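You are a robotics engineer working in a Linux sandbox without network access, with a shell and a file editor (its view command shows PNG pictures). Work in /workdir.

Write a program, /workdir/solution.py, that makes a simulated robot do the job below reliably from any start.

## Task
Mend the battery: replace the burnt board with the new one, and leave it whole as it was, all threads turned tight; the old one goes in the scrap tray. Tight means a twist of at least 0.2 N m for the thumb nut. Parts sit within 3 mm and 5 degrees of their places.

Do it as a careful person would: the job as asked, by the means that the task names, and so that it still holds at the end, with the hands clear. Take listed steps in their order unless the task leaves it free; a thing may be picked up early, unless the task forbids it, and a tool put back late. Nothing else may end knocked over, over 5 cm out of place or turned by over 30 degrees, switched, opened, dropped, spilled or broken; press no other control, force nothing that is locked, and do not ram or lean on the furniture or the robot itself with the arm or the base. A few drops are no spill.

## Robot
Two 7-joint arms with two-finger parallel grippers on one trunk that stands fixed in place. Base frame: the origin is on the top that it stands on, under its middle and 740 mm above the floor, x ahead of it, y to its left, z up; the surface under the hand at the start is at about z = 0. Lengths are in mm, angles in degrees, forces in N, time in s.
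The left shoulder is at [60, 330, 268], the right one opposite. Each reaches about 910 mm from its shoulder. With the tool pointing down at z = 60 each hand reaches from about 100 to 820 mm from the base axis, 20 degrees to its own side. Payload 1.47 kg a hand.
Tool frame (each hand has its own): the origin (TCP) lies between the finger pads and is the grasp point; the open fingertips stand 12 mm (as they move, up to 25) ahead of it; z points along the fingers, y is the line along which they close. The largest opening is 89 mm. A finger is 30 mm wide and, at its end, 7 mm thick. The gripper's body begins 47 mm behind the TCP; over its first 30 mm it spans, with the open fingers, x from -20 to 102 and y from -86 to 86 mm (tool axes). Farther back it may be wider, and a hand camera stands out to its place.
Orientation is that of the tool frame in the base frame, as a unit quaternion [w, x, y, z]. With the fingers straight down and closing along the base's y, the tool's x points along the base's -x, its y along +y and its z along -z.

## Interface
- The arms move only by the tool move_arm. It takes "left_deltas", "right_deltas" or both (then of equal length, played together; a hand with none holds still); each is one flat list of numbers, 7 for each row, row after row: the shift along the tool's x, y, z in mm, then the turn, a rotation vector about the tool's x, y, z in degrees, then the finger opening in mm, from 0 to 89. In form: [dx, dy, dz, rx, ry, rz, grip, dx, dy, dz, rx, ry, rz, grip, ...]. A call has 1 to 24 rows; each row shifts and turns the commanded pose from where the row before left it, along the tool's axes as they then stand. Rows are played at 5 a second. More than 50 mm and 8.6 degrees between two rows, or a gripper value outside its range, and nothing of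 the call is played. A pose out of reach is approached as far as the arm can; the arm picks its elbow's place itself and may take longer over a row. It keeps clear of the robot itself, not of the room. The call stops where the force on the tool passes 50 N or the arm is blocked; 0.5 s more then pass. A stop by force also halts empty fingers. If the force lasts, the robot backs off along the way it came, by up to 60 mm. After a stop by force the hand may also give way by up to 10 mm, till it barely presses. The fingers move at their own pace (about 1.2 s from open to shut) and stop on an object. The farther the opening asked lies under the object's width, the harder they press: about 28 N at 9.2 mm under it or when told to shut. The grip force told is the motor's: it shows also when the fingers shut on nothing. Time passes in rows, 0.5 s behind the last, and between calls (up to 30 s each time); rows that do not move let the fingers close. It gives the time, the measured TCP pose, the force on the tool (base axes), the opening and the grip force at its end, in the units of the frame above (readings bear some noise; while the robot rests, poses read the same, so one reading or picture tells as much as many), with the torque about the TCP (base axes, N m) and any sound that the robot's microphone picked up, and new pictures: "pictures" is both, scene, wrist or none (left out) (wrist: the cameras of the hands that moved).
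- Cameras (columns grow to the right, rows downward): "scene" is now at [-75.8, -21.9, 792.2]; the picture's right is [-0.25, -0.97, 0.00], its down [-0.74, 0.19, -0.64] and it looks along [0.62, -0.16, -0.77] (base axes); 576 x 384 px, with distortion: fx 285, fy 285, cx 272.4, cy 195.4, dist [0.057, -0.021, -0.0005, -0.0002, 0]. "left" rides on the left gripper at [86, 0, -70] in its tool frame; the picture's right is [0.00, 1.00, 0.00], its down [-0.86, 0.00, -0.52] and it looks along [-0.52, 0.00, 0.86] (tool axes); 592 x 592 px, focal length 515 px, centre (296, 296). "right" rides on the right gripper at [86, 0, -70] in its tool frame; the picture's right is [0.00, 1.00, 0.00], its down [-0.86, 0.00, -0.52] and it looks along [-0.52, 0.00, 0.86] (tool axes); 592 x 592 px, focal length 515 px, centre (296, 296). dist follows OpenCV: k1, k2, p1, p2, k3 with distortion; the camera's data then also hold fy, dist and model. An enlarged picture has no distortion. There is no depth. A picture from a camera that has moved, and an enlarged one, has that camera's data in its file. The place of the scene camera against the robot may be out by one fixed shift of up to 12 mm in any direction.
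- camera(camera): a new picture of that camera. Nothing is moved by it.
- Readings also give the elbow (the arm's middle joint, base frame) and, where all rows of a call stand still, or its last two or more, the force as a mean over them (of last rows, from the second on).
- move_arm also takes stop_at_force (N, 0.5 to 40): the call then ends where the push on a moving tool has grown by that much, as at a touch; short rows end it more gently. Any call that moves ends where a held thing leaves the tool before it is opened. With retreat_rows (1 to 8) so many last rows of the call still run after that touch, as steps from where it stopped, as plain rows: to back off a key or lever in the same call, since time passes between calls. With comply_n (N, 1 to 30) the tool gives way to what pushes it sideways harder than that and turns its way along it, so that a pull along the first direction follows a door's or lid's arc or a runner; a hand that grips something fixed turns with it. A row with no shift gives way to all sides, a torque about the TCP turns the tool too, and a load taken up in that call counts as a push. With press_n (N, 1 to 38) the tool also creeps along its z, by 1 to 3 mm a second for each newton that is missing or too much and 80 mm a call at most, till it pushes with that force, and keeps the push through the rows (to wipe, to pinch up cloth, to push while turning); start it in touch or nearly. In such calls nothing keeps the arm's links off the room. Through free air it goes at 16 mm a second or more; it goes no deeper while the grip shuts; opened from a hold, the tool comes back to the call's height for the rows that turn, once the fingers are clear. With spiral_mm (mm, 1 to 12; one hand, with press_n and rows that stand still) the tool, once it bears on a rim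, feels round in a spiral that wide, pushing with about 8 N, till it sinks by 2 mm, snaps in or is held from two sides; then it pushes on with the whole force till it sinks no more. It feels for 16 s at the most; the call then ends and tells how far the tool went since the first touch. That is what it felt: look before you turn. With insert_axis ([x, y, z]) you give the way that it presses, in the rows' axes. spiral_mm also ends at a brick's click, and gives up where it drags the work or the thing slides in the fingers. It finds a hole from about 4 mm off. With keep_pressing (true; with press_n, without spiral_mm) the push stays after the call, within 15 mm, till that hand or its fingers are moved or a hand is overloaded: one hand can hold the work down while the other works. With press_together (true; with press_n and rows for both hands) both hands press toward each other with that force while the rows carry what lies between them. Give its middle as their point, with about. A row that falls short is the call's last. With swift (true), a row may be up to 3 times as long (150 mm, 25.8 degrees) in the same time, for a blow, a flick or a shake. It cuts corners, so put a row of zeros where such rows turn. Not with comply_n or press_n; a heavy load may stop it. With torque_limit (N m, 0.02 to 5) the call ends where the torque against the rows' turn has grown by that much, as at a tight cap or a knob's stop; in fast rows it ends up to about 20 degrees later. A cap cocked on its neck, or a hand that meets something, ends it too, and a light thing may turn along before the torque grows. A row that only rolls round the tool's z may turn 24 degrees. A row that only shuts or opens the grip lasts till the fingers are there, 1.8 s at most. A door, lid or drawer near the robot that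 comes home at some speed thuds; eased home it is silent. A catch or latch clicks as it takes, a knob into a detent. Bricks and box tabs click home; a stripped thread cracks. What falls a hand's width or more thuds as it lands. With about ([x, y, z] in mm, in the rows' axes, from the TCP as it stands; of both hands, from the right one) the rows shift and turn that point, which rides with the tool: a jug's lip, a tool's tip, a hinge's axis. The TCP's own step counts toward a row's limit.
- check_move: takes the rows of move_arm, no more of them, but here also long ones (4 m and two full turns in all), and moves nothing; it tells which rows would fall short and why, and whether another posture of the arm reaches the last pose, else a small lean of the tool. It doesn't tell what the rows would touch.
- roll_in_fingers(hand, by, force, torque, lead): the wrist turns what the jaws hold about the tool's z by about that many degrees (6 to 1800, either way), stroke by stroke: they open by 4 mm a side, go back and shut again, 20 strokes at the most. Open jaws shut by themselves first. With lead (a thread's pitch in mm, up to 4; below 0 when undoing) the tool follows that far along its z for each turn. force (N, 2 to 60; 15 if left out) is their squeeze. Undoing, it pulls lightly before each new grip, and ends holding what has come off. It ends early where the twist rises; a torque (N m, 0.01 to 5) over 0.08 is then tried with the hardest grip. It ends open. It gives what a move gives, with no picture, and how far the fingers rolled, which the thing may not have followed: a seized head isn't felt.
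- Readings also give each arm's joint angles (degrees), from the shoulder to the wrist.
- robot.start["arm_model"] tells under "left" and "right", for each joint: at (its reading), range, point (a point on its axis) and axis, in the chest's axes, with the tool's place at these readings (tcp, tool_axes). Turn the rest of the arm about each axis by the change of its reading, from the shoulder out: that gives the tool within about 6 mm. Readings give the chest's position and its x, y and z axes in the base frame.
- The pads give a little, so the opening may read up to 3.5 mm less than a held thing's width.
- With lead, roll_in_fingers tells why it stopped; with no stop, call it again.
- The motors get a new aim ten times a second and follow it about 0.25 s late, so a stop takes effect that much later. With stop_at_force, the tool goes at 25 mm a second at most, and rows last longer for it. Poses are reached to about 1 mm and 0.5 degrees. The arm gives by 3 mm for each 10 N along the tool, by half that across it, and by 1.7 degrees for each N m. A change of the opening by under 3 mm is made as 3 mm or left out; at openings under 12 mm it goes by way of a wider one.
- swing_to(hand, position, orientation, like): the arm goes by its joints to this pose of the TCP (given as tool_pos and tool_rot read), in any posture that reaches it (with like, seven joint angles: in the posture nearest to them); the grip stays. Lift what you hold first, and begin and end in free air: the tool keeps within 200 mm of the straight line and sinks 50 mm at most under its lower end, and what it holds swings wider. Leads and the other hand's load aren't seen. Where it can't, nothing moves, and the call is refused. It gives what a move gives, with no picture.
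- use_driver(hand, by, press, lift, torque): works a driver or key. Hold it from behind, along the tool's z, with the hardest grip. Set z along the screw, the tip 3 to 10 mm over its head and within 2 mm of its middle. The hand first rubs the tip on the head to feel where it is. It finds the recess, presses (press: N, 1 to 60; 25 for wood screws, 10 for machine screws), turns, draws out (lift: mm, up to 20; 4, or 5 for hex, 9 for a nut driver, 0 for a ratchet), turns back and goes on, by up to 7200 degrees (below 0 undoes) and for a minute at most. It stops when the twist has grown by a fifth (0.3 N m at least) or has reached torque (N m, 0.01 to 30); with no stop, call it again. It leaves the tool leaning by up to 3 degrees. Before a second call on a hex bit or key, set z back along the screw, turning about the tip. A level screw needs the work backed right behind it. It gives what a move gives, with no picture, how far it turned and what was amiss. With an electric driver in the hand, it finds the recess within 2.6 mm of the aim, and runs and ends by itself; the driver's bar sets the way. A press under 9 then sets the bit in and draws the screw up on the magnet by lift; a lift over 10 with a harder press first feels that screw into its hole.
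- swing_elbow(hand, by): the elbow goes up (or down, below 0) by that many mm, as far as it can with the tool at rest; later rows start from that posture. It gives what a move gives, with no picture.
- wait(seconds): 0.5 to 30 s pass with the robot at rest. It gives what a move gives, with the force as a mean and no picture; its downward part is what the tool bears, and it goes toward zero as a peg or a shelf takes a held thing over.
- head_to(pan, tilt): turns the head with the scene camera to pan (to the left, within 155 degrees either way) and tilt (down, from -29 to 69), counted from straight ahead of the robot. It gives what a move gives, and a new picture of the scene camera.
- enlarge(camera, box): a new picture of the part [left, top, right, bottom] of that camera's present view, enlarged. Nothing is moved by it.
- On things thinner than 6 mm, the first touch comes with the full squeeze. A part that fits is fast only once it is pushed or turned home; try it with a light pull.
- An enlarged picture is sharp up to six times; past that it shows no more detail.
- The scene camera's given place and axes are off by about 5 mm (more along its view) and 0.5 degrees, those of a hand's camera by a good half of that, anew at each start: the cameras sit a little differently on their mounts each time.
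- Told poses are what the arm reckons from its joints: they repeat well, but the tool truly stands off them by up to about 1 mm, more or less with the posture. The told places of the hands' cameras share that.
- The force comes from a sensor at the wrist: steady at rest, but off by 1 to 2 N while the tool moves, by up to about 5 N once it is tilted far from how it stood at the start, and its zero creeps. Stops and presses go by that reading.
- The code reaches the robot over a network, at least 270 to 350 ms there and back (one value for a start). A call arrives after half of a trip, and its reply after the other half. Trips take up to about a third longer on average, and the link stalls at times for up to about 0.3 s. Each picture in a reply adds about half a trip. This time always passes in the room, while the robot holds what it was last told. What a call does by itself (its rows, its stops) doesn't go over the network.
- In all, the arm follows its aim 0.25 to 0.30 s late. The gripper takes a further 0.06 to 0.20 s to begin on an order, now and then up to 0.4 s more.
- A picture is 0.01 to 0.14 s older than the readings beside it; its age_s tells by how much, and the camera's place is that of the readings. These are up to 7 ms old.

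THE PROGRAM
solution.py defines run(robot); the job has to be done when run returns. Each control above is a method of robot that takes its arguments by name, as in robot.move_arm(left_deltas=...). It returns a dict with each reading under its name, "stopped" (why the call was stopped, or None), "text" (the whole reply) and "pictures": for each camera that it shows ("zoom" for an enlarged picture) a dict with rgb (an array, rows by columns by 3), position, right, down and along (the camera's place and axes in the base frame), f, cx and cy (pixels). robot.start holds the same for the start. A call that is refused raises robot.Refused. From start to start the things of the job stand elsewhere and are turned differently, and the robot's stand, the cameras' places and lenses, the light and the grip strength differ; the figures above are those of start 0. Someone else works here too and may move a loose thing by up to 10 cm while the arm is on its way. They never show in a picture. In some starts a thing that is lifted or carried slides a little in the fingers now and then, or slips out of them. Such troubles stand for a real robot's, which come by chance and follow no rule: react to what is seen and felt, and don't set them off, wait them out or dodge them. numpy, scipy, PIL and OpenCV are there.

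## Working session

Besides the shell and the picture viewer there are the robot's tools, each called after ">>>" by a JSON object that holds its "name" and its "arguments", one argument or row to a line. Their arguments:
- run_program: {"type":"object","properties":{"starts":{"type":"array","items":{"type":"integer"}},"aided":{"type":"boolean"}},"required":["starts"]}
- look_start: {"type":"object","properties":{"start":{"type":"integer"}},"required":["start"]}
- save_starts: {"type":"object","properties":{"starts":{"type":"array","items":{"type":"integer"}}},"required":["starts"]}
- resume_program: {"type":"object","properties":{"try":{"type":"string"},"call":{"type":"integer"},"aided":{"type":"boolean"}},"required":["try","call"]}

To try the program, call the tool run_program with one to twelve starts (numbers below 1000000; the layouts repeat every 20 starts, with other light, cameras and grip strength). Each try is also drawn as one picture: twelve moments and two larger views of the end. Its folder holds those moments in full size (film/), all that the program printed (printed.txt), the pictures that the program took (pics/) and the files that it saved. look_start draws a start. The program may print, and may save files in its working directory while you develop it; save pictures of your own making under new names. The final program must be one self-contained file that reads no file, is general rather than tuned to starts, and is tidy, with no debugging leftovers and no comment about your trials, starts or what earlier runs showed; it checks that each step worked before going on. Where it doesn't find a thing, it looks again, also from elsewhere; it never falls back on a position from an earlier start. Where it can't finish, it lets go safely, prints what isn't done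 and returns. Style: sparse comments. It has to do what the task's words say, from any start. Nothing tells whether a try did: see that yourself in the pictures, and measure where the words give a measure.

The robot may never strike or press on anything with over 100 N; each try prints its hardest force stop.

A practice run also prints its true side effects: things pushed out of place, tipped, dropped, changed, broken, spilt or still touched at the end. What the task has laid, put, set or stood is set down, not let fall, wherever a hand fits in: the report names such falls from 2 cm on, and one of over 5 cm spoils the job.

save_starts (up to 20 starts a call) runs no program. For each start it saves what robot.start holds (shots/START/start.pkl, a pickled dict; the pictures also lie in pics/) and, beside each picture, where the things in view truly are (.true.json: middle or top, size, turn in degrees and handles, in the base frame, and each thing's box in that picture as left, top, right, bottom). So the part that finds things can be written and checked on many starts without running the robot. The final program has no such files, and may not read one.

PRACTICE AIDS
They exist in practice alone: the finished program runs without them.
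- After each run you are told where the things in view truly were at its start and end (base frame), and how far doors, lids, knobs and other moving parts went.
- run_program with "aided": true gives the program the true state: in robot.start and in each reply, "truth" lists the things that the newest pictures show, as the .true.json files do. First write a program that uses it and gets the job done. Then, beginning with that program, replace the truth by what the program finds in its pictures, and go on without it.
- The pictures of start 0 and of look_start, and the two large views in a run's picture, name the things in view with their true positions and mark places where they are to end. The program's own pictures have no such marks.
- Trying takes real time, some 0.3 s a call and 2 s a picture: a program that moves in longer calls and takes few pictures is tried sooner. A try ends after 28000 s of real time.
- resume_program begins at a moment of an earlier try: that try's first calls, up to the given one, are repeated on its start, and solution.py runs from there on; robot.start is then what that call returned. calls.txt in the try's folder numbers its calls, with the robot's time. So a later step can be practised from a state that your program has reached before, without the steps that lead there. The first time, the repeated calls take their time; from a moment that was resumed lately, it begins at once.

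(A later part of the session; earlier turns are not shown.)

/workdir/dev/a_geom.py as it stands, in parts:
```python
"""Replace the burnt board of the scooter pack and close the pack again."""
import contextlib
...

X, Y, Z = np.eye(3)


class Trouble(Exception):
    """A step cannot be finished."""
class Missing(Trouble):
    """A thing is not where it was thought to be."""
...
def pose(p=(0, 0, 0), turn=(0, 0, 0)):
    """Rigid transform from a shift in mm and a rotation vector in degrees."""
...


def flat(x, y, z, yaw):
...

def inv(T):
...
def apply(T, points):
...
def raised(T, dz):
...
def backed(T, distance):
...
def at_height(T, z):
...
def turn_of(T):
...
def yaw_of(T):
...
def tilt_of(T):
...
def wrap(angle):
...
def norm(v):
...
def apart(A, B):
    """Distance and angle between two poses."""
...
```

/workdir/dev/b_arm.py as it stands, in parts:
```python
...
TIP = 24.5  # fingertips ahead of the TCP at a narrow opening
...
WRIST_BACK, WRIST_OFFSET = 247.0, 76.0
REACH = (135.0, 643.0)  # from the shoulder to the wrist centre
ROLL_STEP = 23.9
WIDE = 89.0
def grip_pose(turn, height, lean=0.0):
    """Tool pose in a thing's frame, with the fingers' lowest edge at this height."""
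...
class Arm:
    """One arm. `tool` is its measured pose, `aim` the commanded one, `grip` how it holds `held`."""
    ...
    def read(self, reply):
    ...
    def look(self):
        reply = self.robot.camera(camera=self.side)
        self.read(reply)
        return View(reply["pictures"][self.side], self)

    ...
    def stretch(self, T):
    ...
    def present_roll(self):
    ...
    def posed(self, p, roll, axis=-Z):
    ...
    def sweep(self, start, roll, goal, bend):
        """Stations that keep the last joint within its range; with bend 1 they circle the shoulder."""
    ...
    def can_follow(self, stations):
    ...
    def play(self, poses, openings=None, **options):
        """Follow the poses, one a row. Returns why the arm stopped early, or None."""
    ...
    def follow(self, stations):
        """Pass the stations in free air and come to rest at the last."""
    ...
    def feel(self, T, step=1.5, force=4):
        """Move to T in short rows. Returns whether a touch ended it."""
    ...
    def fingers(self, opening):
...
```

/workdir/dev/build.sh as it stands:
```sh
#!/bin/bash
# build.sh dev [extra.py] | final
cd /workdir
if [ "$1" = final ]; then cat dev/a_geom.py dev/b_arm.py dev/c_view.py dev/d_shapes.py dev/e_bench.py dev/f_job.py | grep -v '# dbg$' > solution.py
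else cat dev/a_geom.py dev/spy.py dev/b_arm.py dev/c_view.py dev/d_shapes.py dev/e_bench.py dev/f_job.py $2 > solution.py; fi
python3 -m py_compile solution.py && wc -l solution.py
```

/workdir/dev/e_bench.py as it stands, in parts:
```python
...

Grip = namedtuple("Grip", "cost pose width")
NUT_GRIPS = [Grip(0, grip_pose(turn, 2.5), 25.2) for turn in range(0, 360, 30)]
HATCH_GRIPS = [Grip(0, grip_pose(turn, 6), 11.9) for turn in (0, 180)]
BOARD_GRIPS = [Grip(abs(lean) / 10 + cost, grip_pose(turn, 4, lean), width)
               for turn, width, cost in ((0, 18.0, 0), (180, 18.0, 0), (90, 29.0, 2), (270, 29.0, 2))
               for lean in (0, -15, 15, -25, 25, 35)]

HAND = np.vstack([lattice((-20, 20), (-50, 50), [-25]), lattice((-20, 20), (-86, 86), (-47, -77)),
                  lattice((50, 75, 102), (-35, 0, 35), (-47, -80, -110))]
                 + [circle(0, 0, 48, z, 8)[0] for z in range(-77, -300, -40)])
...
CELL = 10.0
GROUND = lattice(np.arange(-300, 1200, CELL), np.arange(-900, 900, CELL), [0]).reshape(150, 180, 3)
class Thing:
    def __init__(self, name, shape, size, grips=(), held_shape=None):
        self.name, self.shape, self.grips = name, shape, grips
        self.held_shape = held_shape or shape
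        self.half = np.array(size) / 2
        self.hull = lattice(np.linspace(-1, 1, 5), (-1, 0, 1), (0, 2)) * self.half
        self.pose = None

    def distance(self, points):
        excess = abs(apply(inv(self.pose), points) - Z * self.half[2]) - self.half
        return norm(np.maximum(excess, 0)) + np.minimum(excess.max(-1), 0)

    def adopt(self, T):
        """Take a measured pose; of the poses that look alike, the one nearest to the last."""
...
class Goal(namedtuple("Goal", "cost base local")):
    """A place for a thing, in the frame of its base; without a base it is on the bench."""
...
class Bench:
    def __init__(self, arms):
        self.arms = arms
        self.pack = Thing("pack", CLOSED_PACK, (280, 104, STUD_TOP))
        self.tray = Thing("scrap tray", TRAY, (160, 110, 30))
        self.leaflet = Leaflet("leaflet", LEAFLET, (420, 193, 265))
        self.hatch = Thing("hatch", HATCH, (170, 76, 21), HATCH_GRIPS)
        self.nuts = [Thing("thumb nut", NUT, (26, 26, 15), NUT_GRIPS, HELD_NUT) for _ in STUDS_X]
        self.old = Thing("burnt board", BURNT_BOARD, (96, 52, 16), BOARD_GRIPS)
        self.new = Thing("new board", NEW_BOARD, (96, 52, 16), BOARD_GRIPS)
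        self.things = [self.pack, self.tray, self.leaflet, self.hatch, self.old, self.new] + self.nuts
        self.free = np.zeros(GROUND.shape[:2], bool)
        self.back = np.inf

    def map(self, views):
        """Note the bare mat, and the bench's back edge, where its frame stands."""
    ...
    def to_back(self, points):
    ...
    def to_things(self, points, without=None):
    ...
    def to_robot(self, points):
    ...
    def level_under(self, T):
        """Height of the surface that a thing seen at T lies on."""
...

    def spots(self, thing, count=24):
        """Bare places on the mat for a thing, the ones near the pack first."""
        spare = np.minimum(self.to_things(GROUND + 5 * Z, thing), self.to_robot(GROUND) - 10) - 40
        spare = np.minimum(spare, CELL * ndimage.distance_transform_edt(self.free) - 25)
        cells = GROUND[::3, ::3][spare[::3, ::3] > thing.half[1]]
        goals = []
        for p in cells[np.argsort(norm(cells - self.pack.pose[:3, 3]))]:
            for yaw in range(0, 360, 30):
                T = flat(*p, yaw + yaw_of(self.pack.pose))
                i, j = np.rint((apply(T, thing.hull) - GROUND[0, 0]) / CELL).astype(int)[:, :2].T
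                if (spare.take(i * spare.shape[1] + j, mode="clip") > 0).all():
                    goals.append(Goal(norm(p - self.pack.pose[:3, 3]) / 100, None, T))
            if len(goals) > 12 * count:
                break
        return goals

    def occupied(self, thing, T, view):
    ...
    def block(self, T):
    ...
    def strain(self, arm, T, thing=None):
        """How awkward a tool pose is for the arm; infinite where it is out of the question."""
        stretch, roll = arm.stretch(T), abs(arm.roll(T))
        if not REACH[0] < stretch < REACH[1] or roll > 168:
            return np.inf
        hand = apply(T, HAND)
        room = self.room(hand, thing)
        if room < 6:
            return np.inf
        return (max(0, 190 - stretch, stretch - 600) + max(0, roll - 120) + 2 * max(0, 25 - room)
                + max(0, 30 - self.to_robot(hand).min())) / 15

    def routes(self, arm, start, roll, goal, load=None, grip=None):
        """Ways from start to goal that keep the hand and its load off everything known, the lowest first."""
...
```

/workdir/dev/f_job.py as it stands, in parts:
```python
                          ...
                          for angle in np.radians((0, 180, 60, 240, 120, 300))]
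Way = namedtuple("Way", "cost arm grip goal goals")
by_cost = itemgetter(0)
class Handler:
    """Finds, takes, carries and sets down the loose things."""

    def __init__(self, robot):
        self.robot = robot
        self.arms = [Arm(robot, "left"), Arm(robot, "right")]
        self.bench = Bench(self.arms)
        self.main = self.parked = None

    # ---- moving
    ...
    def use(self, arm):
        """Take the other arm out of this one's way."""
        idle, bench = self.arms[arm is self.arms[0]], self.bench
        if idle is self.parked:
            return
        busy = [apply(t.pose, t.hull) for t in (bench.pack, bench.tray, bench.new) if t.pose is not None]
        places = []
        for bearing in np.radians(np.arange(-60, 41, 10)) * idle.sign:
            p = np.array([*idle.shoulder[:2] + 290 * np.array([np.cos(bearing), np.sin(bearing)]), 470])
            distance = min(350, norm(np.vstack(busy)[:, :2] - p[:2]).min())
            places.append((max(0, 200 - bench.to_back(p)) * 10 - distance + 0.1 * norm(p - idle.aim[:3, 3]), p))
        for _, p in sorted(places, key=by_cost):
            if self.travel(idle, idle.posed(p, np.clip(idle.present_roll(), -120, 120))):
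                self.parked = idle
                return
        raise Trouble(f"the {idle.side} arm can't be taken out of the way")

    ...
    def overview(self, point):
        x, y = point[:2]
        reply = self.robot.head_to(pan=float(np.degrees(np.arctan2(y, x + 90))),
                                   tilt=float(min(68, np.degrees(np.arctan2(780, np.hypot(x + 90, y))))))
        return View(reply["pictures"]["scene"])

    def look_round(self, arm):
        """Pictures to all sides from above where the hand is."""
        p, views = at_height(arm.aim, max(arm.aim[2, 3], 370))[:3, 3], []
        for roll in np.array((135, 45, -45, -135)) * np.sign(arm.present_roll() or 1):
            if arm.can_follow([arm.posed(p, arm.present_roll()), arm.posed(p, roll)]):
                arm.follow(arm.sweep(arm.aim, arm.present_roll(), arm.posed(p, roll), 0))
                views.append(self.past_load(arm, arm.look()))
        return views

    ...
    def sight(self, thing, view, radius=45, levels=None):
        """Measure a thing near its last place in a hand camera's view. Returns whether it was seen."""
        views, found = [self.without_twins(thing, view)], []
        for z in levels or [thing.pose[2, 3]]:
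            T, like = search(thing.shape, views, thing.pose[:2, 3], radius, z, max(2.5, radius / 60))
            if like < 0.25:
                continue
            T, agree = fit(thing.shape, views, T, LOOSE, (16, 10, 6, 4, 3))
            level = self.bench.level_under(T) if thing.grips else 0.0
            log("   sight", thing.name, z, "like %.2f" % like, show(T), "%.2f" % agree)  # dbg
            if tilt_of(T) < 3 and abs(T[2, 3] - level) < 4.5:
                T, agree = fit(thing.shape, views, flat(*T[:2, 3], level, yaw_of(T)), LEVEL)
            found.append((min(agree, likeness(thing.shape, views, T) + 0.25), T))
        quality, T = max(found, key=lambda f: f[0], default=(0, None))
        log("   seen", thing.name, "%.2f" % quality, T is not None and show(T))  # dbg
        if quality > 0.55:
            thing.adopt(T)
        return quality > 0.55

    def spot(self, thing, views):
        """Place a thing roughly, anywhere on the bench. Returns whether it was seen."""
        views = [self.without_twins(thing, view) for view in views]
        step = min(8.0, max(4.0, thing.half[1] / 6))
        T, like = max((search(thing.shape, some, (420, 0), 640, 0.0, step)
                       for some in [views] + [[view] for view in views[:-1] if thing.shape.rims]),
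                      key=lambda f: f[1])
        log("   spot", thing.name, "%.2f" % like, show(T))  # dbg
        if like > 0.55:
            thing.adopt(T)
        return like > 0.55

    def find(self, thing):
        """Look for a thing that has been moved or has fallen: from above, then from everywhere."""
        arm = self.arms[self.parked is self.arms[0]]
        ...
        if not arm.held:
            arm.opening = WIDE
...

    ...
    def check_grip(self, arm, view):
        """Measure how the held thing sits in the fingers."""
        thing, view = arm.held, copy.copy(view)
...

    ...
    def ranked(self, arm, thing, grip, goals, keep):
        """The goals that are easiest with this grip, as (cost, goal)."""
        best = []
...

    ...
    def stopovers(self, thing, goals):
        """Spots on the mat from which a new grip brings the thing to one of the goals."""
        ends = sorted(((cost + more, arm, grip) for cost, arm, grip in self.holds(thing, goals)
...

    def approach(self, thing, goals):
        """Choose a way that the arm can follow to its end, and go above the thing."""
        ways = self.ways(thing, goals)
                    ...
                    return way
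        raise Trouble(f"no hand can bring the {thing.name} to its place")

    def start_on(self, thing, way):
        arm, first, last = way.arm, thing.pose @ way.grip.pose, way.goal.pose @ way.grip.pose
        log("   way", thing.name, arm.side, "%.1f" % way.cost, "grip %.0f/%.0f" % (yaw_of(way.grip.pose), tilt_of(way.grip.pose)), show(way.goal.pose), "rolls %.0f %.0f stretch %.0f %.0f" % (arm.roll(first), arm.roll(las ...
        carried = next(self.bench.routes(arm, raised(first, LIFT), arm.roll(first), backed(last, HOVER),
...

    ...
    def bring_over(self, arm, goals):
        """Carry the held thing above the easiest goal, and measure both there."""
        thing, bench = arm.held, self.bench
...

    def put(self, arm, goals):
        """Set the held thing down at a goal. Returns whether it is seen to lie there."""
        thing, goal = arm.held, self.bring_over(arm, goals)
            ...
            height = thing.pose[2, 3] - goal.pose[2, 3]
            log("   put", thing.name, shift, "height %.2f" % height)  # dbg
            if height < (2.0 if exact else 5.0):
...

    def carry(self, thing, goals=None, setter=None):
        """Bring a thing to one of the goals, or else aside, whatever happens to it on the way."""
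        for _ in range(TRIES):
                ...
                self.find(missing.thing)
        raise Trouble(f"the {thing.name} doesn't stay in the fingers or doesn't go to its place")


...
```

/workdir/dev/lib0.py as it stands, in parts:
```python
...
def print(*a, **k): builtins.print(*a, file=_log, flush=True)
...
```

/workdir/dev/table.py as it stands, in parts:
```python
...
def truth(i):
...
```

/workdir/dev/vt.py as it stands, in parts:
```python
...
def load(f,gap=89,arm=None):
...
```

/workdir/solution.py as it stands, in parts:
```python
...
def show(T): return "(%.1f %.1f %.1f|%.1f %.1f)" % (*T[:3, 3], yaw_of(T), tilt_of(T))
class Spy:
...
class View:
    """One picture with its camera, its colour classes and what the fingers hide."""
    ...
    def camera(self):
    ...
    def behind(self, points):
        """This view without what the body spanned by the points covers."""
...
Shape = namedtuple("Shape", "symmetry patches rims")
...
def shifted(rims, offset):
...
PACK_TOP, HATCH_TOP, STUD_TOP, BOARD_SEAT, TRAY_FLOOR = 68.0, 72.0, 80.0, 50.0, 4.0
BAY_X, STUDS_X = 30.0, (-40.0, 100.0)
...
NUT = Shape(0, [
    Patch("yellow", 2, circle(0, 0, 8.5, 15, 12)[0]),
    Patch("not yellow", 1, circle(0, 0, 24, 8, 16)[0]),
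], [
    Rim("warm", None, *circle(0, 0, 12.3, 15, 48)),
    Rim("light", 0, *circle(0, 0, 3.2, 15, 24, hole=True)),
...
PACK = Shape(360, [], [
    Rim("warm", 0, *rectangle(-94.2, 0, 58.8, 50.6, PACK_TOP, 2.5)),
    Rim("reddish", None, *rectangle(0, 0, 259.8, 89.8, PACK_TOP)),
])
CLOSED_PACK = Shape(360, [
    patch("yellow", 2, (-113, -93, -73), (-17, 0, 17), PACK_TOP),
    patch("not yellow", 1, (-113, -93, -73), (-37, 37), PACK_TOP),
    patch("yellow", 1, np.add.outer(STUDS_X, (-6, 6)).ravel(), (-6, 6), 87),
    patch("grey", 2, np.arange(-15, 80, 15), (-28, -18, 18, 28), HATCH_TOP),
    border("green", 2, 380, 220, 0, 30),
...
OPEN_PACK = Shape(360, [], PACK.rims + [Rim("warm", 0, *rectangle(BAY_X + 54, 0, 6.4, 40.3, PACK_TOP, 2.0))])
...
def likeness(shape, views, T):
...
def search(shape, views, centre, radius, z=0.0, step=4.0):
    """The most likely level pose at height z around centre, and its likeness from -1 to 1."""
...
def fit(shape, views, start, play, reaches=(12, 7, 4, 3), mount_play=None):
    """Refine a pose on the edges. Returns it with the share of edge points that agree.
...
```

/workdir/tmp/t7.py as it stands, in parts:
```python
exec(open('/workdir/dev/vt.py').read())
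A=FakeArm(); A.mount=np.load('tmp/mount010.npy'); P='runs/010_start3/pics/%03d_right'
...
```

```bash
cd /workdir; cat dev/p7.py | cut -c1-220; python3 dev/fake.py 1 3 4 7 13 2>&1 | cut -c1-200
```

```text
def run(robot):
    robot = Spy(robot)
    L, R = Arm(robot, "left"), Arm(robot, "right")
    def tr(A, T, z=150):
        if A.aim[2,3] < z: A.go(at_height(A.aim, z))
        H = at_height(T, max(z, T[2,3]))
        A.play(A.sweep(A.aim, A.present_roll(), H, 0.5))
        A.align(T)
    def cam(A): robot.camera(camera=A.side)
    def dn(x, y, z, yaw): return flat(x, y, z, yaw) @ DOWN
    tr(L, L.posed([330, 450, 380], 0), 380)
    R.opening = 89
    for yaw, z in ((-45, 260), (-45, 170), (45, 170), (135, 170), (90, 200)):
        tr(R, dn(260, -70, z, yaw), z); cam(R)
    spots = [(370, -200), (370, -260)]
    for xy, spot in zip([(260, -140), (260, 0)], spots):
        R.opening = 38
        S = R.posed([*xy, 98.5], 100)
        tr(R, raised(S, 25)); cam(R); R.align(S)
        for i in range(14):
            R.fingers(15)
            if i == 0:
                for k in range(5): R.spin(-2)
                R.spin(-190)
            else: R.spin(-200)
            R.go(raised(R.aim, .55))
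            if i >= 10:
                R.play([raised(R.aim, 2.0)] * 3)
                if R.force[2] > -2.5: break
                R.go(raised(R.aim, -2))
            R.fingers(35); R.spin(200)
        cam(R); R.go(raised(R.aim, 25)); cam(R)
        tr(R, dn(*spot, 35, 45)); R.go(dn(*spot, 20, 45), step=1.5, stop_at_force=4); R.fingers(38)
        R.align(dn(*spot, 70, 45)); cam(R)
    R.opening = 30
    tr(R, dn(260, -70, 130, 90)); cam(R); R.align(dn(260, -70, 98.5, 90)); R.fingers(0); cam(R)
    R.go(raised(R.aim, 15), step=4)
    tr(R, dn(380, -20, 40, 90), 130); cam(R); R.go(dn(380, -20, 20, 90), step=1.5, stop_at_force=4); R.fingers(30)
    R.align(dn(380, -20, 90, 90)); cam(R)
    tr(R, dn(260, -70, 120, 90)); cam(R); R.opening = 31
    R.go(dn(260, -70, 90, 90)); R.go(dn(260, -70, 70, 90), step=1.5, stop_at_force=4); cam(R)
    R.align(dn(260, -70, 78.5, 90)); R.fingers(8); cam(R)
    for k in range(5): R.play([raised(R.aim, 2.0)] * 3)
    R.go(raised(R.aim, 20), step=4); cam(R)
    tr(R, dn(223, -388, 45, 76), 130); cam(R); R.go(dn(223, -388, 20, 76), step=1.5, stop_at_force=4); R.fingers(31)
    R.align(dn(223, -388, 150, 76)); cam(R)
    for yaw in (90, 0, -90):
        tr(R, dn(260, -70, 110, yaw)); cam(R)
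    R.opening = 89
    for yaw, z in ((42, 150), (42, 70)):
        tr(R, dn(197, 228, z, yaw)); cam(R)
    R.fingers(34); R.align(dn(197, 228, 28.5, 42)); R.fingers(8); cam(R)
    tr(R, dn(260, -70, 100, -90), 130); cam(R)
    R.go(dn(260, -70, 70, -90), step=1.5, stop_at_force=4); R.rest(); cam(R); R.fingers(31)
    R.align(dn(260, -70, 120, -90)); cam(R)
    tr(R, dn(380, -20, 90, 90)); R.align(dn(380, -20, 30.5, 90)); R.fingers(0); cam(R)
    tr(R, dn(260, -70, 115, 90), 130); cam(R); R.go(dn(260, -70, 90, 90), step=1.5, stop_at_force=4); R.rest(); R.fingers(30)
    R.align(dn(260, -70, 140, 90)); cam(R)
    R.opening = 38
    tr(R, dn(*spots[0], 70, 45)); cam(R); R.align(dn(*spots[0], 26.5, 45)); R.fingers(15); cam(R)
    S = R.posed([260, -140, 112], -100)
    tr(R, S, 130); cam(R)
S1 back 460 [12.96 16.14] left
     hatch left 4.3 grip 0/0 (-60.0 -180.0 0.0|0.0 0.0) roll 16 -103 stretch 298 448 z None 
     aside [130. 110.] [ 40. 110.] [ 190. -220.]
     burnt board left 2.2 grip 90/0 (226.0 -312.0 4.0|-69.0 0.0) roll -74 -96 stretch 294 587 z 133 
     new board right 13.9 grip 90/0 (330.0 300.0 0.0|60.0 0.0) roll 4 -83 stretch 510 610 z 98 RELAY
     new board left 1.6 grip 0/0 (160.0 -20.0 50.0|-90.0 0.0) roll -66 16 stretch 196 294 z 148 
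     hatch left 1.4 grip 0/0 (160.0 -20.0 68.0|-90.0 0.0) roll -103 16 stretch 448 298 z None 
     2.4s
S3 back 460 [11.44  9.98] right
     aside [-100.  130.] [-130. -110.] [-250.  100.]
     burnt board right 5.6 grip 90/15 (223.0 -388.0 4.0|-104.0 0.0) roll 47 -4 stretch 305 168 z 136 
     new board right 2.5 grip 0/0 (260.0 -70.0 50.0|-90.0 0.0) roll 34 142 stretch 499 259 z 148 
     3.4s
S4 back 470 [8.82 7.35] right
     aside [-110. -110.] [130. 130.] [-260.   10.]
     burnt board right 3.3 grip 180/0 (268.0 -262.0 4.0|101.0 0.0) roll -33 97 stretch 298 143 z 133 
     new board right 2.8 grip 180/0 (260.0 -20.0 50.0|-90.0 0.0) roll 63 -33 stretch 461 298 z 148 
     2.2s
S7 back 460 [12.33  9.9 ] right
     aside [-150. -110.] [-210.   70.] [-300.  100.]
     burnt board right 6.2 grip 90/25 (214.0 -356.0 4.0|-96.0 0.0) roll 39 -2 stretch 309 197 z 137 
     new board right 1.3 grip 0/0 (260.0 -120.0 50.0|-90.0 0.0) roll -59 136 stretch 409 222 z 148 
     3.5s
S13 back 460 [8.82 4.81] right
    NO WAY hatch
     aside [ -60. -110.] [-180.  100.] [30.  0.]
     burnt board right 4.0 grip 180/0 (272.0 -278.0 4.0|-69.0 0.0) roll -29 -97 stretch 341 143 z 133 
     new board right 0.8 grip 180/0 (260.0 30.0 50.0|-90.0 0.0) roll 8 -29 stretch 565 341 z 148 
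     1.7s
```

```bash
cd /workdir; grep -n "p\[22[0-9]\.[0-9],-38" runs/010_start3/log.txt | cut -c1-240; grep -n "fall short\|allow" runs/010_start3/log.txt | cut -c1-300 | head; python3 - <<'E'
import pickle
s=pickle.load(open('/workdir/shots/3/start.pkl','rb'))
import numpy as np
for side in ('left','right'):
    m=s['arm_model'][side]
    print(side,{k:np.round(v,1).tolist() for k,v in m.items()})
E
```

```text
318:#252 move_ R  t439 n15 g8.0 p[223.3,-388.7,129.2] yaw75.9 tilt0.3 q[-8,-67,-14,178,-14,69,-84] F[-0.3,-0.8,-0.1] Mz0.01 gap18.0/24 
320:#253 move_ R  t441 n7 g8.0 p[222.9,-387.8,44.8] yaw76.0 tilt0.4 q[23,-86,-77,181,-77,87,-51] F[0.3,-0.8,0.2] Mz0.01 gap18.0/24 
322:#254 move_ R  t443 n3 g8.0 p[223.9,-388.6,44.6] yaw76.0 tilt0.3 q[24,-94,-80,180,-80,94,-50] F[0.0,-0.2,-0.3] Mz0.01 gap18.0/24 
323:#255 move_ R  t444 n3 g8.0 p[222.9,-387.9,45.2] yaw76.0 tilt0.3 q[25,-108,-86,181,-86,108,-49] F[-0.3,-0.3,-0.3] Mz0.01 gap18.0/24 
325:#256 move_ R  t446 n3 g8.0 p[222.8,-388.0,45.0] yaw76.0 tilt0.4 q[25,-107,-86,181,-85,107,-49] F[0.1,-0.2,0.0] Mz0.01 gap18.0/24 
328:#258 move_ R {'stop_at_force': 4} t448 n17 g8.0 p[224.0,-388.1,38.5] yaw76.0 tilt0.4 q[24,-111,-90,181,-90,111,-50] F[-0.2,-0.4,0.3] Mz0.02 gap18.0/24 stopped in row 7 (right hand): TOUCH
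330:#259 move_ R  t451 n1 g31.0 p[222.8,-388.2,38.4] yaw76.0 tilt0.4 q[23,-111,-90,181,-90,111,-50] F[0.0,-0.7,0.6] Mz0.00 gap31.3/0 
332:#260 move_ R  t454 n8 g31.0 p[221.1,-388.0,150.3] yaw75.9 tilt0.1 q[40,-99,-47,170,-49,106,-42] F[-0.2,-0.3,0.2] Mz0.00 gap31.3/0 
333:#261 move_ R  t455 n3 g31.0 p[222.9,-387.9,149.9] yaw75.9 tilt0.1 q[41,-99,-48,169,-49,106,-42] F[-0.2,-0.5,0.1] Mz0.01 gap31.3/0 Traceback (most recent call last):
  File "<stdin>", line 6, in <module>
    return _wrapfunc(a, 'round', decimals=decimals, out=out)
    return _wrapit(obj, method, *args, **kwds)
    result = getattr(arr, method)(*args, **kwds)
numpy._core._exceptions._UFuncOutputCastingError: Cannot cast ufunc 'multiply' output from dtype('float64') to dtype('bool') with casting rule 'same_kind'
```

```bash
cd /workdir; python3 - <<'E'
import re
def sub(path, old, new):
    s=open(path).read()
    assert s.count(old)==1,(path,old,s.count(old))
    open(path,'w').write(s.replace(old,new))
b='dev/b_arm.py'
sub(b,'REACH = (135.0, 643.0)','REACH = (152.0, 643.0)')
sub(b,'''        reply = self.robot.camera(camera=self.side)
''','''        reply = self.robot.move_arm(**self.rows([self.aim], [self.opening]), pictures="wrist")
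''')
e='dev/e_bench.py'
sub(e,'''Grip = namedtuple("Grip", "cost pose width")
NUT_GRIPS = [Grip(0, grip_pose(turn, 2.5), 25.2) for turn in range(0, 360, 30)]
HATCH_GRIPS = [Grip(0, grip_pose(turn, 6), 11.9) for turn in (0, 180)]
BOARD_GRIPS = [Grip(abs(lean) / 10 + cost, grip_pose(turn, 4, lean), width)
               for turn, width, cost in ((0, 18.0, 0), (180, 18.0, 0), (90, 29.0, 2), (270, 29.0, 2))
               for lean in (0, -15, 15, -25, 25, 35)]
''','''Grip = namedtuple("Grip", "cost pose width opening")
NUT_GRIPS = [Grip(0, grip_pose(turn, 2.5), 25.2, 36.0) for turn in range(0, 360, 30)]
HATCH_GRIPS = [Grip(0, grip_pose(turn, 6), 11.9, 28.0) for turn in (0, 180)]
BOARD_GRIPS = [Grip(max(lean / 15, -lean / 8) + cost, grip_pose(turn, 4, lean), width, width + 7)
               for turn, width, cost in ((0, 18.0, 0), (180, 18.0, 0), (90, 29.0, 2), (270, 29.0, 2))
               for lean in (0, -15, 15, -25, 25, 35, 45)]
''')
sub(e,'''        self.pose = None

    def distance(self, points):
        excess''','''        self.pose = None
        self.fitters = []  # the arms that may handle it in the pack

    def distance(self, points):
        excess''')
sub(e,'''    def spots(self, thing, count=24):
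        """Bare places on the mat for a thing, the ones near the pack first."""
        spare = np.minimum(self.to_things(GROUND + 5 * Z, thing), self.to_robot(GROUND) - 10) - 40
        spare = np.minimum(spare, CELL * ndimage.distance_transform_edt(self.free) - 25)
        cells = GROUND[::3, ::3][spare[::3, ::3] > thing.half[1]]
        goals = []
        for p in cells[np.argsort(norm(cells - self.pack.pose[:3, 3]))]:
            for yaw in range(0, 360, 30):
                T = flat(*p, yaw + yaw_of(self.pack.pose))
                i, j = np.rint((apply(T, thing.hull) - GROUND[0, 0]) / CELL).astype(int)[:, :2].T
                if (spare.take(i * spare.shape[1] + j, mode="clip") > 0).all():
                    goals.append(Goal(norm(p - self.pack.pose[:3, 3]) / 100, None, T))
            if len(goals) > 12 * count:
                break
        return goals
''','''    def spots(self, thing, count=400):
        """Bare places on the mat for a thing; the roomy ones near the pack cost least."""
        spare = np.min([self.to_things(GROUND + 5 * Z, thing), self.to_robot(GROUND) - 10,
                        CELL * ndimage.distance_transform_edt(self.free) + 5], axis=0)
        cells = GROUND[::2, ::2][spare[::2, ::2] > thing.half[1] + 15]
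        found = []
        for yaw in yaw_of(self.pack.pose) + np.arange(0, 360, 30 if thing.shape.symmetry else 90):
            outline = cells[:, None] + apply(flat(0, 0, 0, yaw), thing.hull)
            index = np.moveaxis((outline - GROUND[0, 0])[..., :2] / CELL, -1, 0)
            least = ndimage.map_coordinates(spare, index, order=1).min(1)
            costs = norm(cells - self.pack.pose[:3, 3]) / 150 + np.maximum(0, 50 - least) / 25
            found += [(cost, p, yaw) for cost, p in zip(costs[least > 15], cells[least > 15])]
        return [Goal(cost, None, flat(*p, yaw)) for cost, p, yaw in sorted(found, key=by_cost)[:count]]
''')
sub(e,'''        hand = apply(T, HAND)
        room = self.room(hand, thing)
        if room < 6:
            return np.inf
        return (max(0, 190 - stretch, stretch - 600) + max(0, roll - 120) + 2 * max(0, 25 - room)
                + max(0, 30 - self.to_robot(hand).min())) / 15
''','''        hand = apply(T, HAND)
        room = self.room(hand, thing)
        to_mast = norm(np.linspace(arm.shoulder, backed(T, WRIST_BACK)[:3, 3], 20)[:, :2]).min()
        if room < 6 or to_mast < 70:
            return np.inf
        return (max(0, 190 - stretch, stretch - 610) + max(0, roll - 130) + 2 * max(0, 25 - room)
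                + max(0, 30 - self.to_robot(hand).min()) + max(0, 130 - to_mast)) / 15
''')
sub('dev/a_geom.py','X, Y, Z = np.eye(3)\n','X, Y, Z = np.eye(3)\nby_cost = itemgetter(0)\n')
E
cat > dev/f_handle.py <<'E'
# ---------------------------------------------------------------- handling

HOVER, LIFT = 70.0, 55.0
TRIES = 8
LOOSE, LEVEL = (6, 6, 4, 4, 4, 6), (3, 3, 0.3, 0.1, 0.1, 3)
IN_FINGERS = (4, 1, 3, 1, 5, 1)  # along and about the axes of the tool
CHANGE_COST, RELAY_COST = 1.0, 6.0
NUDGES = [np.zeros(3)] + [radius * np.array([np.cos(angle), np.sin(angle), 0]) for radius in (1.4, 2.7)
                          for angle in np.radians((0, 180, 60, 240, 120, 300))]
Way = namedtuple("Way", "cost arm grip goal goals")


class Handler:
    """Finds, takes, carries and sets down the loose things."""

    def __init__(self, robot):
        self.robot = robot
        self.arms = [Arm(robot, "left"), Arm(robot, "right")]
        self.bench = Bench(self.arms)
        self.active = None

    # ---- moving

    def travel(self, arm, goal, onward=()):
        """Go to a pose from which the arm can also follow the onward stations. Returns whether it went."""
        routes = self.bench.routes(arm, arm.aim, arm.present_roll(), goal, arm.held, arm.grip)
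        for stations in itertools.islice(routes, 0, 8, 2):
            if arm.can_follow(stations + list(onward)):
                arm.follow(stations)
                return True
        return False

    def use(self, arm):
        """Take the other arm out of this one's way."""
        if arm is self.active:
            return
        idle, bench = self.arms[arm is self.arms[0]], self.bench
        busy = np.vstack([apply(t.pose, t.hull) for t in (bench.pack, bench.tray, bench.new)])
        places = []
        for bearing in np.radians(np.arange(-60, 61, 10)) * idle.sign:
            p = np.array([*idle.shoulder[:2] + 290 * np.array([np.cos(bearing), np.sin(bearing)]), 470])
            distance = min(350, norm(busy[:, :2] - p[:2]).min())
            places.append((max(0, 200 - bench.to_back(p)) * 10 - distance + 0.1 * norm(p - idle.aim[:3, 3]), p))
        for _, p in sorted(places, key=by_cost):
            if self.travel(idle, idle.posed(p, np.clip(idle.present_roll(), -120, 120))):
                self.active = arm
                return
        raise Trouble(f"the {idle.side} arm can't be taken out of the way")

    # ---- looking

    def overview(self, point):
        x, y = point[:2]
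        reply = self.robot.head_to(pan=float(np.degrees(np.arctan2(y, x + 90))),
                                   tilt=float(min(68, np.degrees(np.arctan2(780, np.hypot(x + 90, y))))))
        return View(reply["pictures"]["scene"])

    def look_round(self, arm):
        """Pictures to all sides from above where the hand is."""
        p, views = at_height(arm.aim, max(arm.aim[2, 3], 370))[:3, 3], []
        for roll in np.array((135, 45, -45, -135)) * np.sign(arm.present_roll() or 1):
            stations = arm.sweep(arm.aim, arm.present_roll(), arm.posed(p, roll), 0)
            if arm.can_follow(stations):
                arm.follow(stations)
                views.append(self.past_load(arm, arm.look()))
        return views

    def past_load(self, arm, view):
        return view.behind(apply(arm.held.pose, arm.held.hull)) if arm.held else view

    def without_twins(self, thing, view):
        for other in self.bench.things:
            if other is not thing and other.pose is not None and other.grips is thing.grips and thing.grips:
                view = view.behind(apply(other.pose, other.hull))
        return view

    def sight(self, thing, view, radius=45, levels=None):
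        """Measure a thing near its last place in a hand camera's view. Returns whether it was seen."""
        views, found = [self.without_twins(thing, view)], []
        for z in levels or [thing.pose[2, 3]]:
            T, like = search(thing.shape, views, thing.pose[:2, 3], radius, z, max(2.5, radius / 60))
            if like < 0.25:
                continue
            T, agree = fit(thing.shape, views, T, LOOSE, (16, 10, 6, 4, 3))
            level = self.bench.level_under(T) if thing.grips else 0.0
            log("   sight", thing.name, z, "like %.2f" % like, show(T), "%.2f" % agree)  # dbg
            if tilt_of(T) < 3 and abs(T[2, 3] - level) < 4.5:
                T, agree = fit(thing.shape, views, flat(*T[:2, 3], level, yaw_of(T)), LEVEL)
            found.append((min(agree, likeness(thing.shape, views, T) + 0.25), T))
        quality, T = max(found, key=lambda f: f[0], default=(0, None))
        log("   seen", thing.name, "%.2f" % quality, T is not None and show(T))  # dbg
        if quality > 0.55:
            thing.adopt(T)
        return quality > 0.55

    def spot(self, thing, views, least=0.55):
        """Place a thing roughly, anywhere on the bench. Returns whether it was seen."""
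        views = [self.without_twins(thing, view) for view in views]
        step = min(8.0, max(4.0, thing.half[1] / 6))
        T, like = max((search(thing.shape, some, (420, 0), 640, 0.0, step)
                       for some in [views] + [[view] for view in views[:-1] if thing.shape.rims]),
                      key=lambda f: f[1])
        log("   spot", thing.name, "%.2f" % like, show(T))  # dbg
        if like > least:
            thing.adopt(T)
        return like > least

    def find(self, thing):
        """Look for a thing that has been moved or has fallen: from above, then from everywhere."""
        arm = self.active
        levels = [0.0] + [BOARD_SEAT, HATCH_TOP] * bool(thing.grips)
        if not arm.held:
            arm.opening = WIDE
        arm.follow([raised(arm.aim, 40)])
        last = thing.pose[:3, 3]
        for z, turn in ((260, 0), (260, 120), (260, -120), (380, 0)):
            roll = np.clip(wrap(arm.present_roll() + turn), -140, 140)
            if not self.travel(arm, arm.posed([*last[:2], z], roll)) and turn:
                continue
            if self.sight(thing, self.past_load(arm, arm.look()), 220, levels):
                return
        if self.spot(thing, [self.overview(last)]):
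            return
        views = [view for hand in self.arms for view in self.look_round(hand)]
        if not self.spot(thing, views + [self.overview(last)]):
            raise Missing(thing)

    def check_pack(self, view, shape=PACK):
        T, agree = fit(shape, [view], self.bench.pack.pose, (0.7, 0.7, 0.2, 0.05, 0.05, 0.3), (7, 4, 3))
        log("   pack", show(T), "%.2f" % agree)  # dbg
        if agree > 0.6:
            self.bench.pack.pose = flat(*T[:3, 3], yaw_of(T))

    def check_grip(self, arm, view):
        """Measure how the held thing sits in the fingers."""
        thing, view = arm.held, copy.copy(view)
        view.gap = max(view.gap, 2 * thing.half[1] + 10) if not thing.shape.symmetry else view.gap
        frame = flat(0, 0, 0, yaw_of(arm.grip.pose))
        rims = [rim._replace(points=apply(inv(frame), rim.points), normals=apply(inv(frame), rim.normals))
                for rim in thing.held_shape.rims]
        found = []
        for slide in ((0, 0, 0), (4, 0, 0), (-4, 0, 0), (0, 0, -4), (0, -8, 0), (0, 8, 0)):
            start = arm.tool @ pose((slide[0], 0, -slide[2])) @ inv(arm.grip.pose) @ frame @ pose(turn=(0, slide[1], 0))
            found.append(fit(Shape(0, [], rims), [view], start, IN_FINGERS, (16, 10, 6, 4, 3)))
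            if found[-1][1] > 0.75:
                break
        T, agree = max(found, key=lambda f: f[1])
        log("   in hand", thing.name, (inv(frame) @ arm.grip.pose @ inv(arm.tool) @ T)[:3, 3], turn_of(inv(frame) @ arm.grip.pose @ inv(arm.tool) @ T), "%.2f" % agree, len(found), show(T @ inv(frame)))  # dbg
        if agree > 0.5:
            thing.pose = T @ inv(frame)
            arm.grip = arm.grip._replace(pose=inv(thing.pose) @ arm.tool)

    # ---- planning

    def effort(self, arm, thing, grip, place):
        T = place @ grip.pose
        strain = self.bench.strain(arm, T, thing)
        return strain if np.isinf(strain) else max(strain, self.bench.strain(arm, backed(T, HOVER), thing))

    def ranked(self, arm, thing, grip, goals, keep):
        """The goals that are easiest with this grip, as (cost, goal)."""
        best = []
        for goal in sorted(goals, key=by_cost):
            if len(best) == keep and goal.cost >= best[-1][0]:
                break
            cost = goal.cost + self.effort(arm, thing, grip, goal.pose)
            if np.isfinite(cost):
                best = sorted(best + [(cost, goal)], key=by_cost)[:keep]
        return best

    def holds(self, thing, in_pack):
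        return [(grip.cost + CHANGE_COST * (arm is not self.active), arm, grip)
                for arm in (thing.fitters if in_pack else self.arms) for grip in thing.grips]

    def ways(self, thing, goals):
        pack, ways = self.bench.pack, []
        if goals:
            for cost, arm, grip in self.holds(thing, goals[0].base is pack or pack.distance(thing.pose[:3, 3]) < 0):
                cost += self.effort(arm, thing, grip, thing.pose)
                if np.isfinite(cost):
                    ways += [Way(cost + more, arm, grip, goal, goals)
                             for more, goal in self.ranked(arm, thing, grip, goals, 2)]
        return sorted(ways, key=by_cost)

    def stopovers(self, thing, goals):
        """Spots on the mat from which a new grip brings the thing to one of the goals."""
        ends = sorted(((cost + more, arm, grip) for cost, arm, grip in self.holds(thing, goals[0].base is self.bench.pack)
                       for more, _ in self.ranked(arm, thing, grip, goals, 1)), key=by_cost)[:4]
        spots = [spot._replace(cost=spot.cost + RELAY_COST + min(
            (cost + self.effort(arm, thing, grip, spot.pose) for cost, arm, grip in ends), default=np.inf))
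            for spot in self.bench.spots(thing)]
        return sorted((spot for spot in spots if np.isfinite(spot.cost)), key=by_cost)[:150]

    def choices(self, thing, goals):
        """The ways to try in turn: the easy direct ones, then the others and those with a stopover."""
        ways = self.ways(thing, goals)
        easy = [way for way in ways if way.cost < RELAY_COST + 2]
        yield easy
        relays = self.ways(thing, self.stopovers(thing, goals)) if goals and goals[0].base else []
        yield sorted(ways[len(easy):] + relays, key=by_cost)

    def approach(self, thing, goals):
        """Choose a way that the arm can follow to its end, and go above the thing."""
        for ways in self.choices(thing, goals):
            for arm in dict.fromkeys(way.arm for way in ways):
                for way in [way for way in ways if way.arm is arm][:20]:
                    if self.start_on(thing, way):
                        return way
        raise Trouble(f"no hand can bring the {thing.name} to its place")

    def start_on(self, thing, way):
        arm, first, last = way.arm, thing.pose @ way.grip.pose, way.goal.pose @ way.grip.pose
        carried = next(self.bench.routes(arm, raised(first, LIFT), arm.roll(first), backed(last, HOVER),
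                                         thing, way.grip), None)
        log("   way", thing.name, arm.side, "%.1f" % way.cost, "grip %.0f/%.0f" % (yaw_of(way.grip.pose), tilt_of(way.grip.pose) * np.sign(way.grip.pose[2, 0])), show(way.goal.pose), "rolls %.0f %.0f stretch %.0f %.0f" % (arm.roll(first), arm.roll(last), arm.stretch(first), arm.stretch(last)), "z", carried and int(carried[1][2, 3]))  # dbg
        if carried is None:
            return False
        self.use(arm)
        arm.opening = 60.0
        return self.travel(arm, backed(first, HOVER), [first] + carried + [last])

    # ---- taking and setting down

    def take(self, thing, goals):
        for _ in range(TRIES):
            way = self.approach(thing, goals)
            arm, grip, expected = way.arm, way.grip, thing.pose
            if not self.sight(thing, arm.look()):
                raise Missing(thing)
            shift, turn = apart(expected, thing.pose)
            if shift < 15 and turn < 8:
                break
        T = thing.pose @ grip.pose
        arm.opening = grip.opening
        arm.follow([backed(T, 36)])
        blocked = arm.feel(T, 4, 8)
        if not blocked:
            arm.fingers(max(0, grip.width - 12))
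        if blocked or abs(arm.gap - grip.width) > 2.5:
            arm.fingers(grip.opening)
            arm.follow([backed(arm.aim, HOVER)])
            raise Missing(thing)
        arm.held, arm.grip = thing, grip
        if arm.feel(raised(T, 20), 4, 12):
            arm.feel(T)
            self.let_go(arm)
            raise Missing(thing)
        arm.follow([raised(T, LIFT)])
        return way

    def let_go(self, arm):
        arm.held = None
        arm.fingers(arm.grip.opening)
        arm.follow([backed(arm.aim, HOVER)])

    def bring_over(self, arm, goals):
        """Carry the held thing above the easiest goal, and measure both there."""
        thing, bench = arm.held, self.bench
        for _ in range(TRIES):
            for _, goal in self.ranked(arm, thing, arm.grip, goals, 12):
                T = goal.pose @ arm.grip.pose
                if self.travel(arm, backed(T, HOVER), [T]):
                    break
            else:
                return None
            view, expected = arm.look(), goal.pose
            self.check_grip(arm, view)
            view = self.past_load(arm, view)
            if goal.base is bench.pack:
                self.check_pack(view, OPEN_PACK if thing is bench.new else PACK)
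            elif goal.base and not self.sight(goal.base, view):
                self.find(goal.base)
                continue
            elif not goal.base and bench.occupied(thing, goal.pose, view):
                log("   OCCUPIED", show(goal.pose))  # dbg
                goals = [other for other in goals if apart(other.pose, goal.pose)[0] > 50]
                continue
            if apart(expected, goal.pose)[0] < 20:
                return goal
        return None

    def put(self, arm, goals):
        """Set the held thing down at a goal. Returns whether it is seen to lie there."""
        thing, goal = arm.held, self.bring_over(arm, goals)
        if goal is None:
            return False
        exact = goal.base is self.bench.pack
        for shift in NUDGES[:7 if exact else 1]:
            T = goal.pose @ pose(shift) @ arm.grip.pose
            arm.follow([raised(T, 30 if goal.base else 12)])
            arm.feel(raised(T, -3))
            height = thing.pose[2, 3] - goal.pose[2, 3]
            log("   put", thing.name, shift, "height %.2f" % height)  # dbg
            if height < (2.0 if exact else 5.0):
                break
            arm.follow([raised(T, 30)])
            self.check_grip(arm, arm.look())
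        else:
            arm.follow([raised(arm.aim, 40)])
            self.bench.block(goal.pose)
            return False
        self.let_go(arm)
        arm.fingers(60.0)
        view = arm.look()
        if not self.sight(thing, view):
            raise Missing(thing)
        if exact:
            self.check_pack(view, OPEN_PACK if thing is self.bench.new else PACK)
        shift, turn = apart(goal.pose, thing.pose)
        return shift < 2.2 and turn < 2.5 if exact else shift < 15

    def carry(self, thing, goals=None, setter=None):
        """Bring a thing to one of the goals, or else aside, whatever happens to it on the way."""
        for _ in range(TRIES):
            try:
                final = goals or self.bench.spots(thing)
                arm, targets = next((arm for arm in self.arms if arm.held is thing), None), final
                if not arm:
                    way = self.take(thing, final)
                    arm, targets = way.arm, way.goals
                if targets is not final:
                    self.put(arm, targets)
                elif (setter or self.put)(arm, targets):
                    return
                if arm.held and goals:
                    self.put(arm, self.bench.spots(thing))
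            except Missing as missing:
                log("   MISSING", missing.thing.name)  # dbg
                self.find(missing.thing)
        raise Trouble(f"the {thing.name} doesn't stay in the fingers or doesn't go to its place")


E
cat > dev/g_job.py <<'E'
# ---------------------------------------------------------------- the job

NUT_GRIP_Z = HATCH_TOP + 2.5 + TIP
NUT_WIDTH, NUT_OPEN, NUT_SHUT = NUT_GRIPS[0].width, NUT_GRIPS[0].opening, 13.0
THREAD_START = 77.0  # height of a nut that has sunk onto its stud
PITCH = 1.0
TIGHT = 0.225
TRAY_ROOM = (69, 44)


class Job(Handler):
    def __init__(self, robot):
        super().__init__(robot)
        self.seat = flat(BAY_X, 0, BOARD_SEAT, 0)
        self.lid = flat(BAY_X, 0, PACK_TOP, 0)
        self.rolls = {}

    def steps(self):
        bench = self.bench
        nuts = list(zip(bench.nuts, STUDS_X))
        return [
            ("find the things", self.survey),
            ("measure the pack", self.measure_pack),
            *[("take off a thumb nut", partial(self.remove_nut, *nut)) for nut in nuts],
            ("take off the hatch", partial(self.carry, bench.hatch)),
            ("put the burnt board in the scrap tray", partial(self.carry, bench.old, self.scrap_goals())),
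            ("fit the new board", partial(self.carry, bench.new, [Goal(0, bench.pack, self.seat)])),
            ("fit the hatch", partial(self.carry, bench.hatch, [Goal(0, bench.pack, self.lid)])),
            *[("screw a thumb nut on tight", partial(self.fit_nut, *nut)) for nut in nuts],
            ("check the closed pack", self.inspect),
        ]

    def scrap_goals(self):
        goals = []
        for x, y, yaw in itertools.product((0, -15, 15), (0, -10, 10), range(0, 360, 10)):
            place = flat(x, y, TRAY_FLOOR, yaw)
            spare = (TRAY_ROOM - abs(apply(place, self.bench.old.hull)[:, :2])).min()
            if spare >= 0:
                goals.append(Goal((18 - spare) / 10, self.bench.tray, place))
        return goals

    def survey(self):
        bench, start = self.bench, self.robot.start["pictures"]
        views = [View(start[arm.side], arm) for arm in self.arms] + [View(start["scene"]), self.overview((380, 0))]
        for arm in self.arms:
            arm.follow([at_height(arm.aim, max(arm.aim[2, 3], 370))])
        sought = [bench.pack, bench.leaflet, bench.tray, bench.new]
        for arm, least in zip([None] + self.arms, (0.7, 0.65, 0.5)):
            if arm:
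                views += self.look_round(arm) + [self.overview((380, 150 * arm.sign))]
            sought = [thing for thing in sought if not self.spot(thing, views, least)]
            if not sought:
                break
        else:
            raise Missing(sought[0])
        bench.map(views)
        log("   back", bench.back)  # dbg
        self.lay_out_pack()

    def lay_out_pack(self):
        bench = self.bench
        bench.hatch.pose, bench.old.pose = bench.pack.pose @ self.lid, bench.pack.pose @ self.seat
        for nut, x in zip(bench.nuts, STUDS_X):
            nut.pose = bench.pack.pose @ flat(x, 0, HATCH_TOP, 0)

    def measure_pack(self):
        arms = sorted(self.arms, key=lambda arm: -sum(self.stud_strain(arm, x) for x in STUDS_X))
        fitters = [arm for arm in arms if self.calibrate(arm)]
        if not fitters:
            raise Trouble("the pack can't be measured")
        for thing in self.bench.things:
            thing.fitters = fitters

    def calibrate(self, arm):
        """Find the pack's pose and the hand camera's true mounting from views all round."""
        pack, views = self.bench.pack, []
        self.use(arm)
        arm.opening = WIDE
        side = np.sign(arm.present_roll() or 1)
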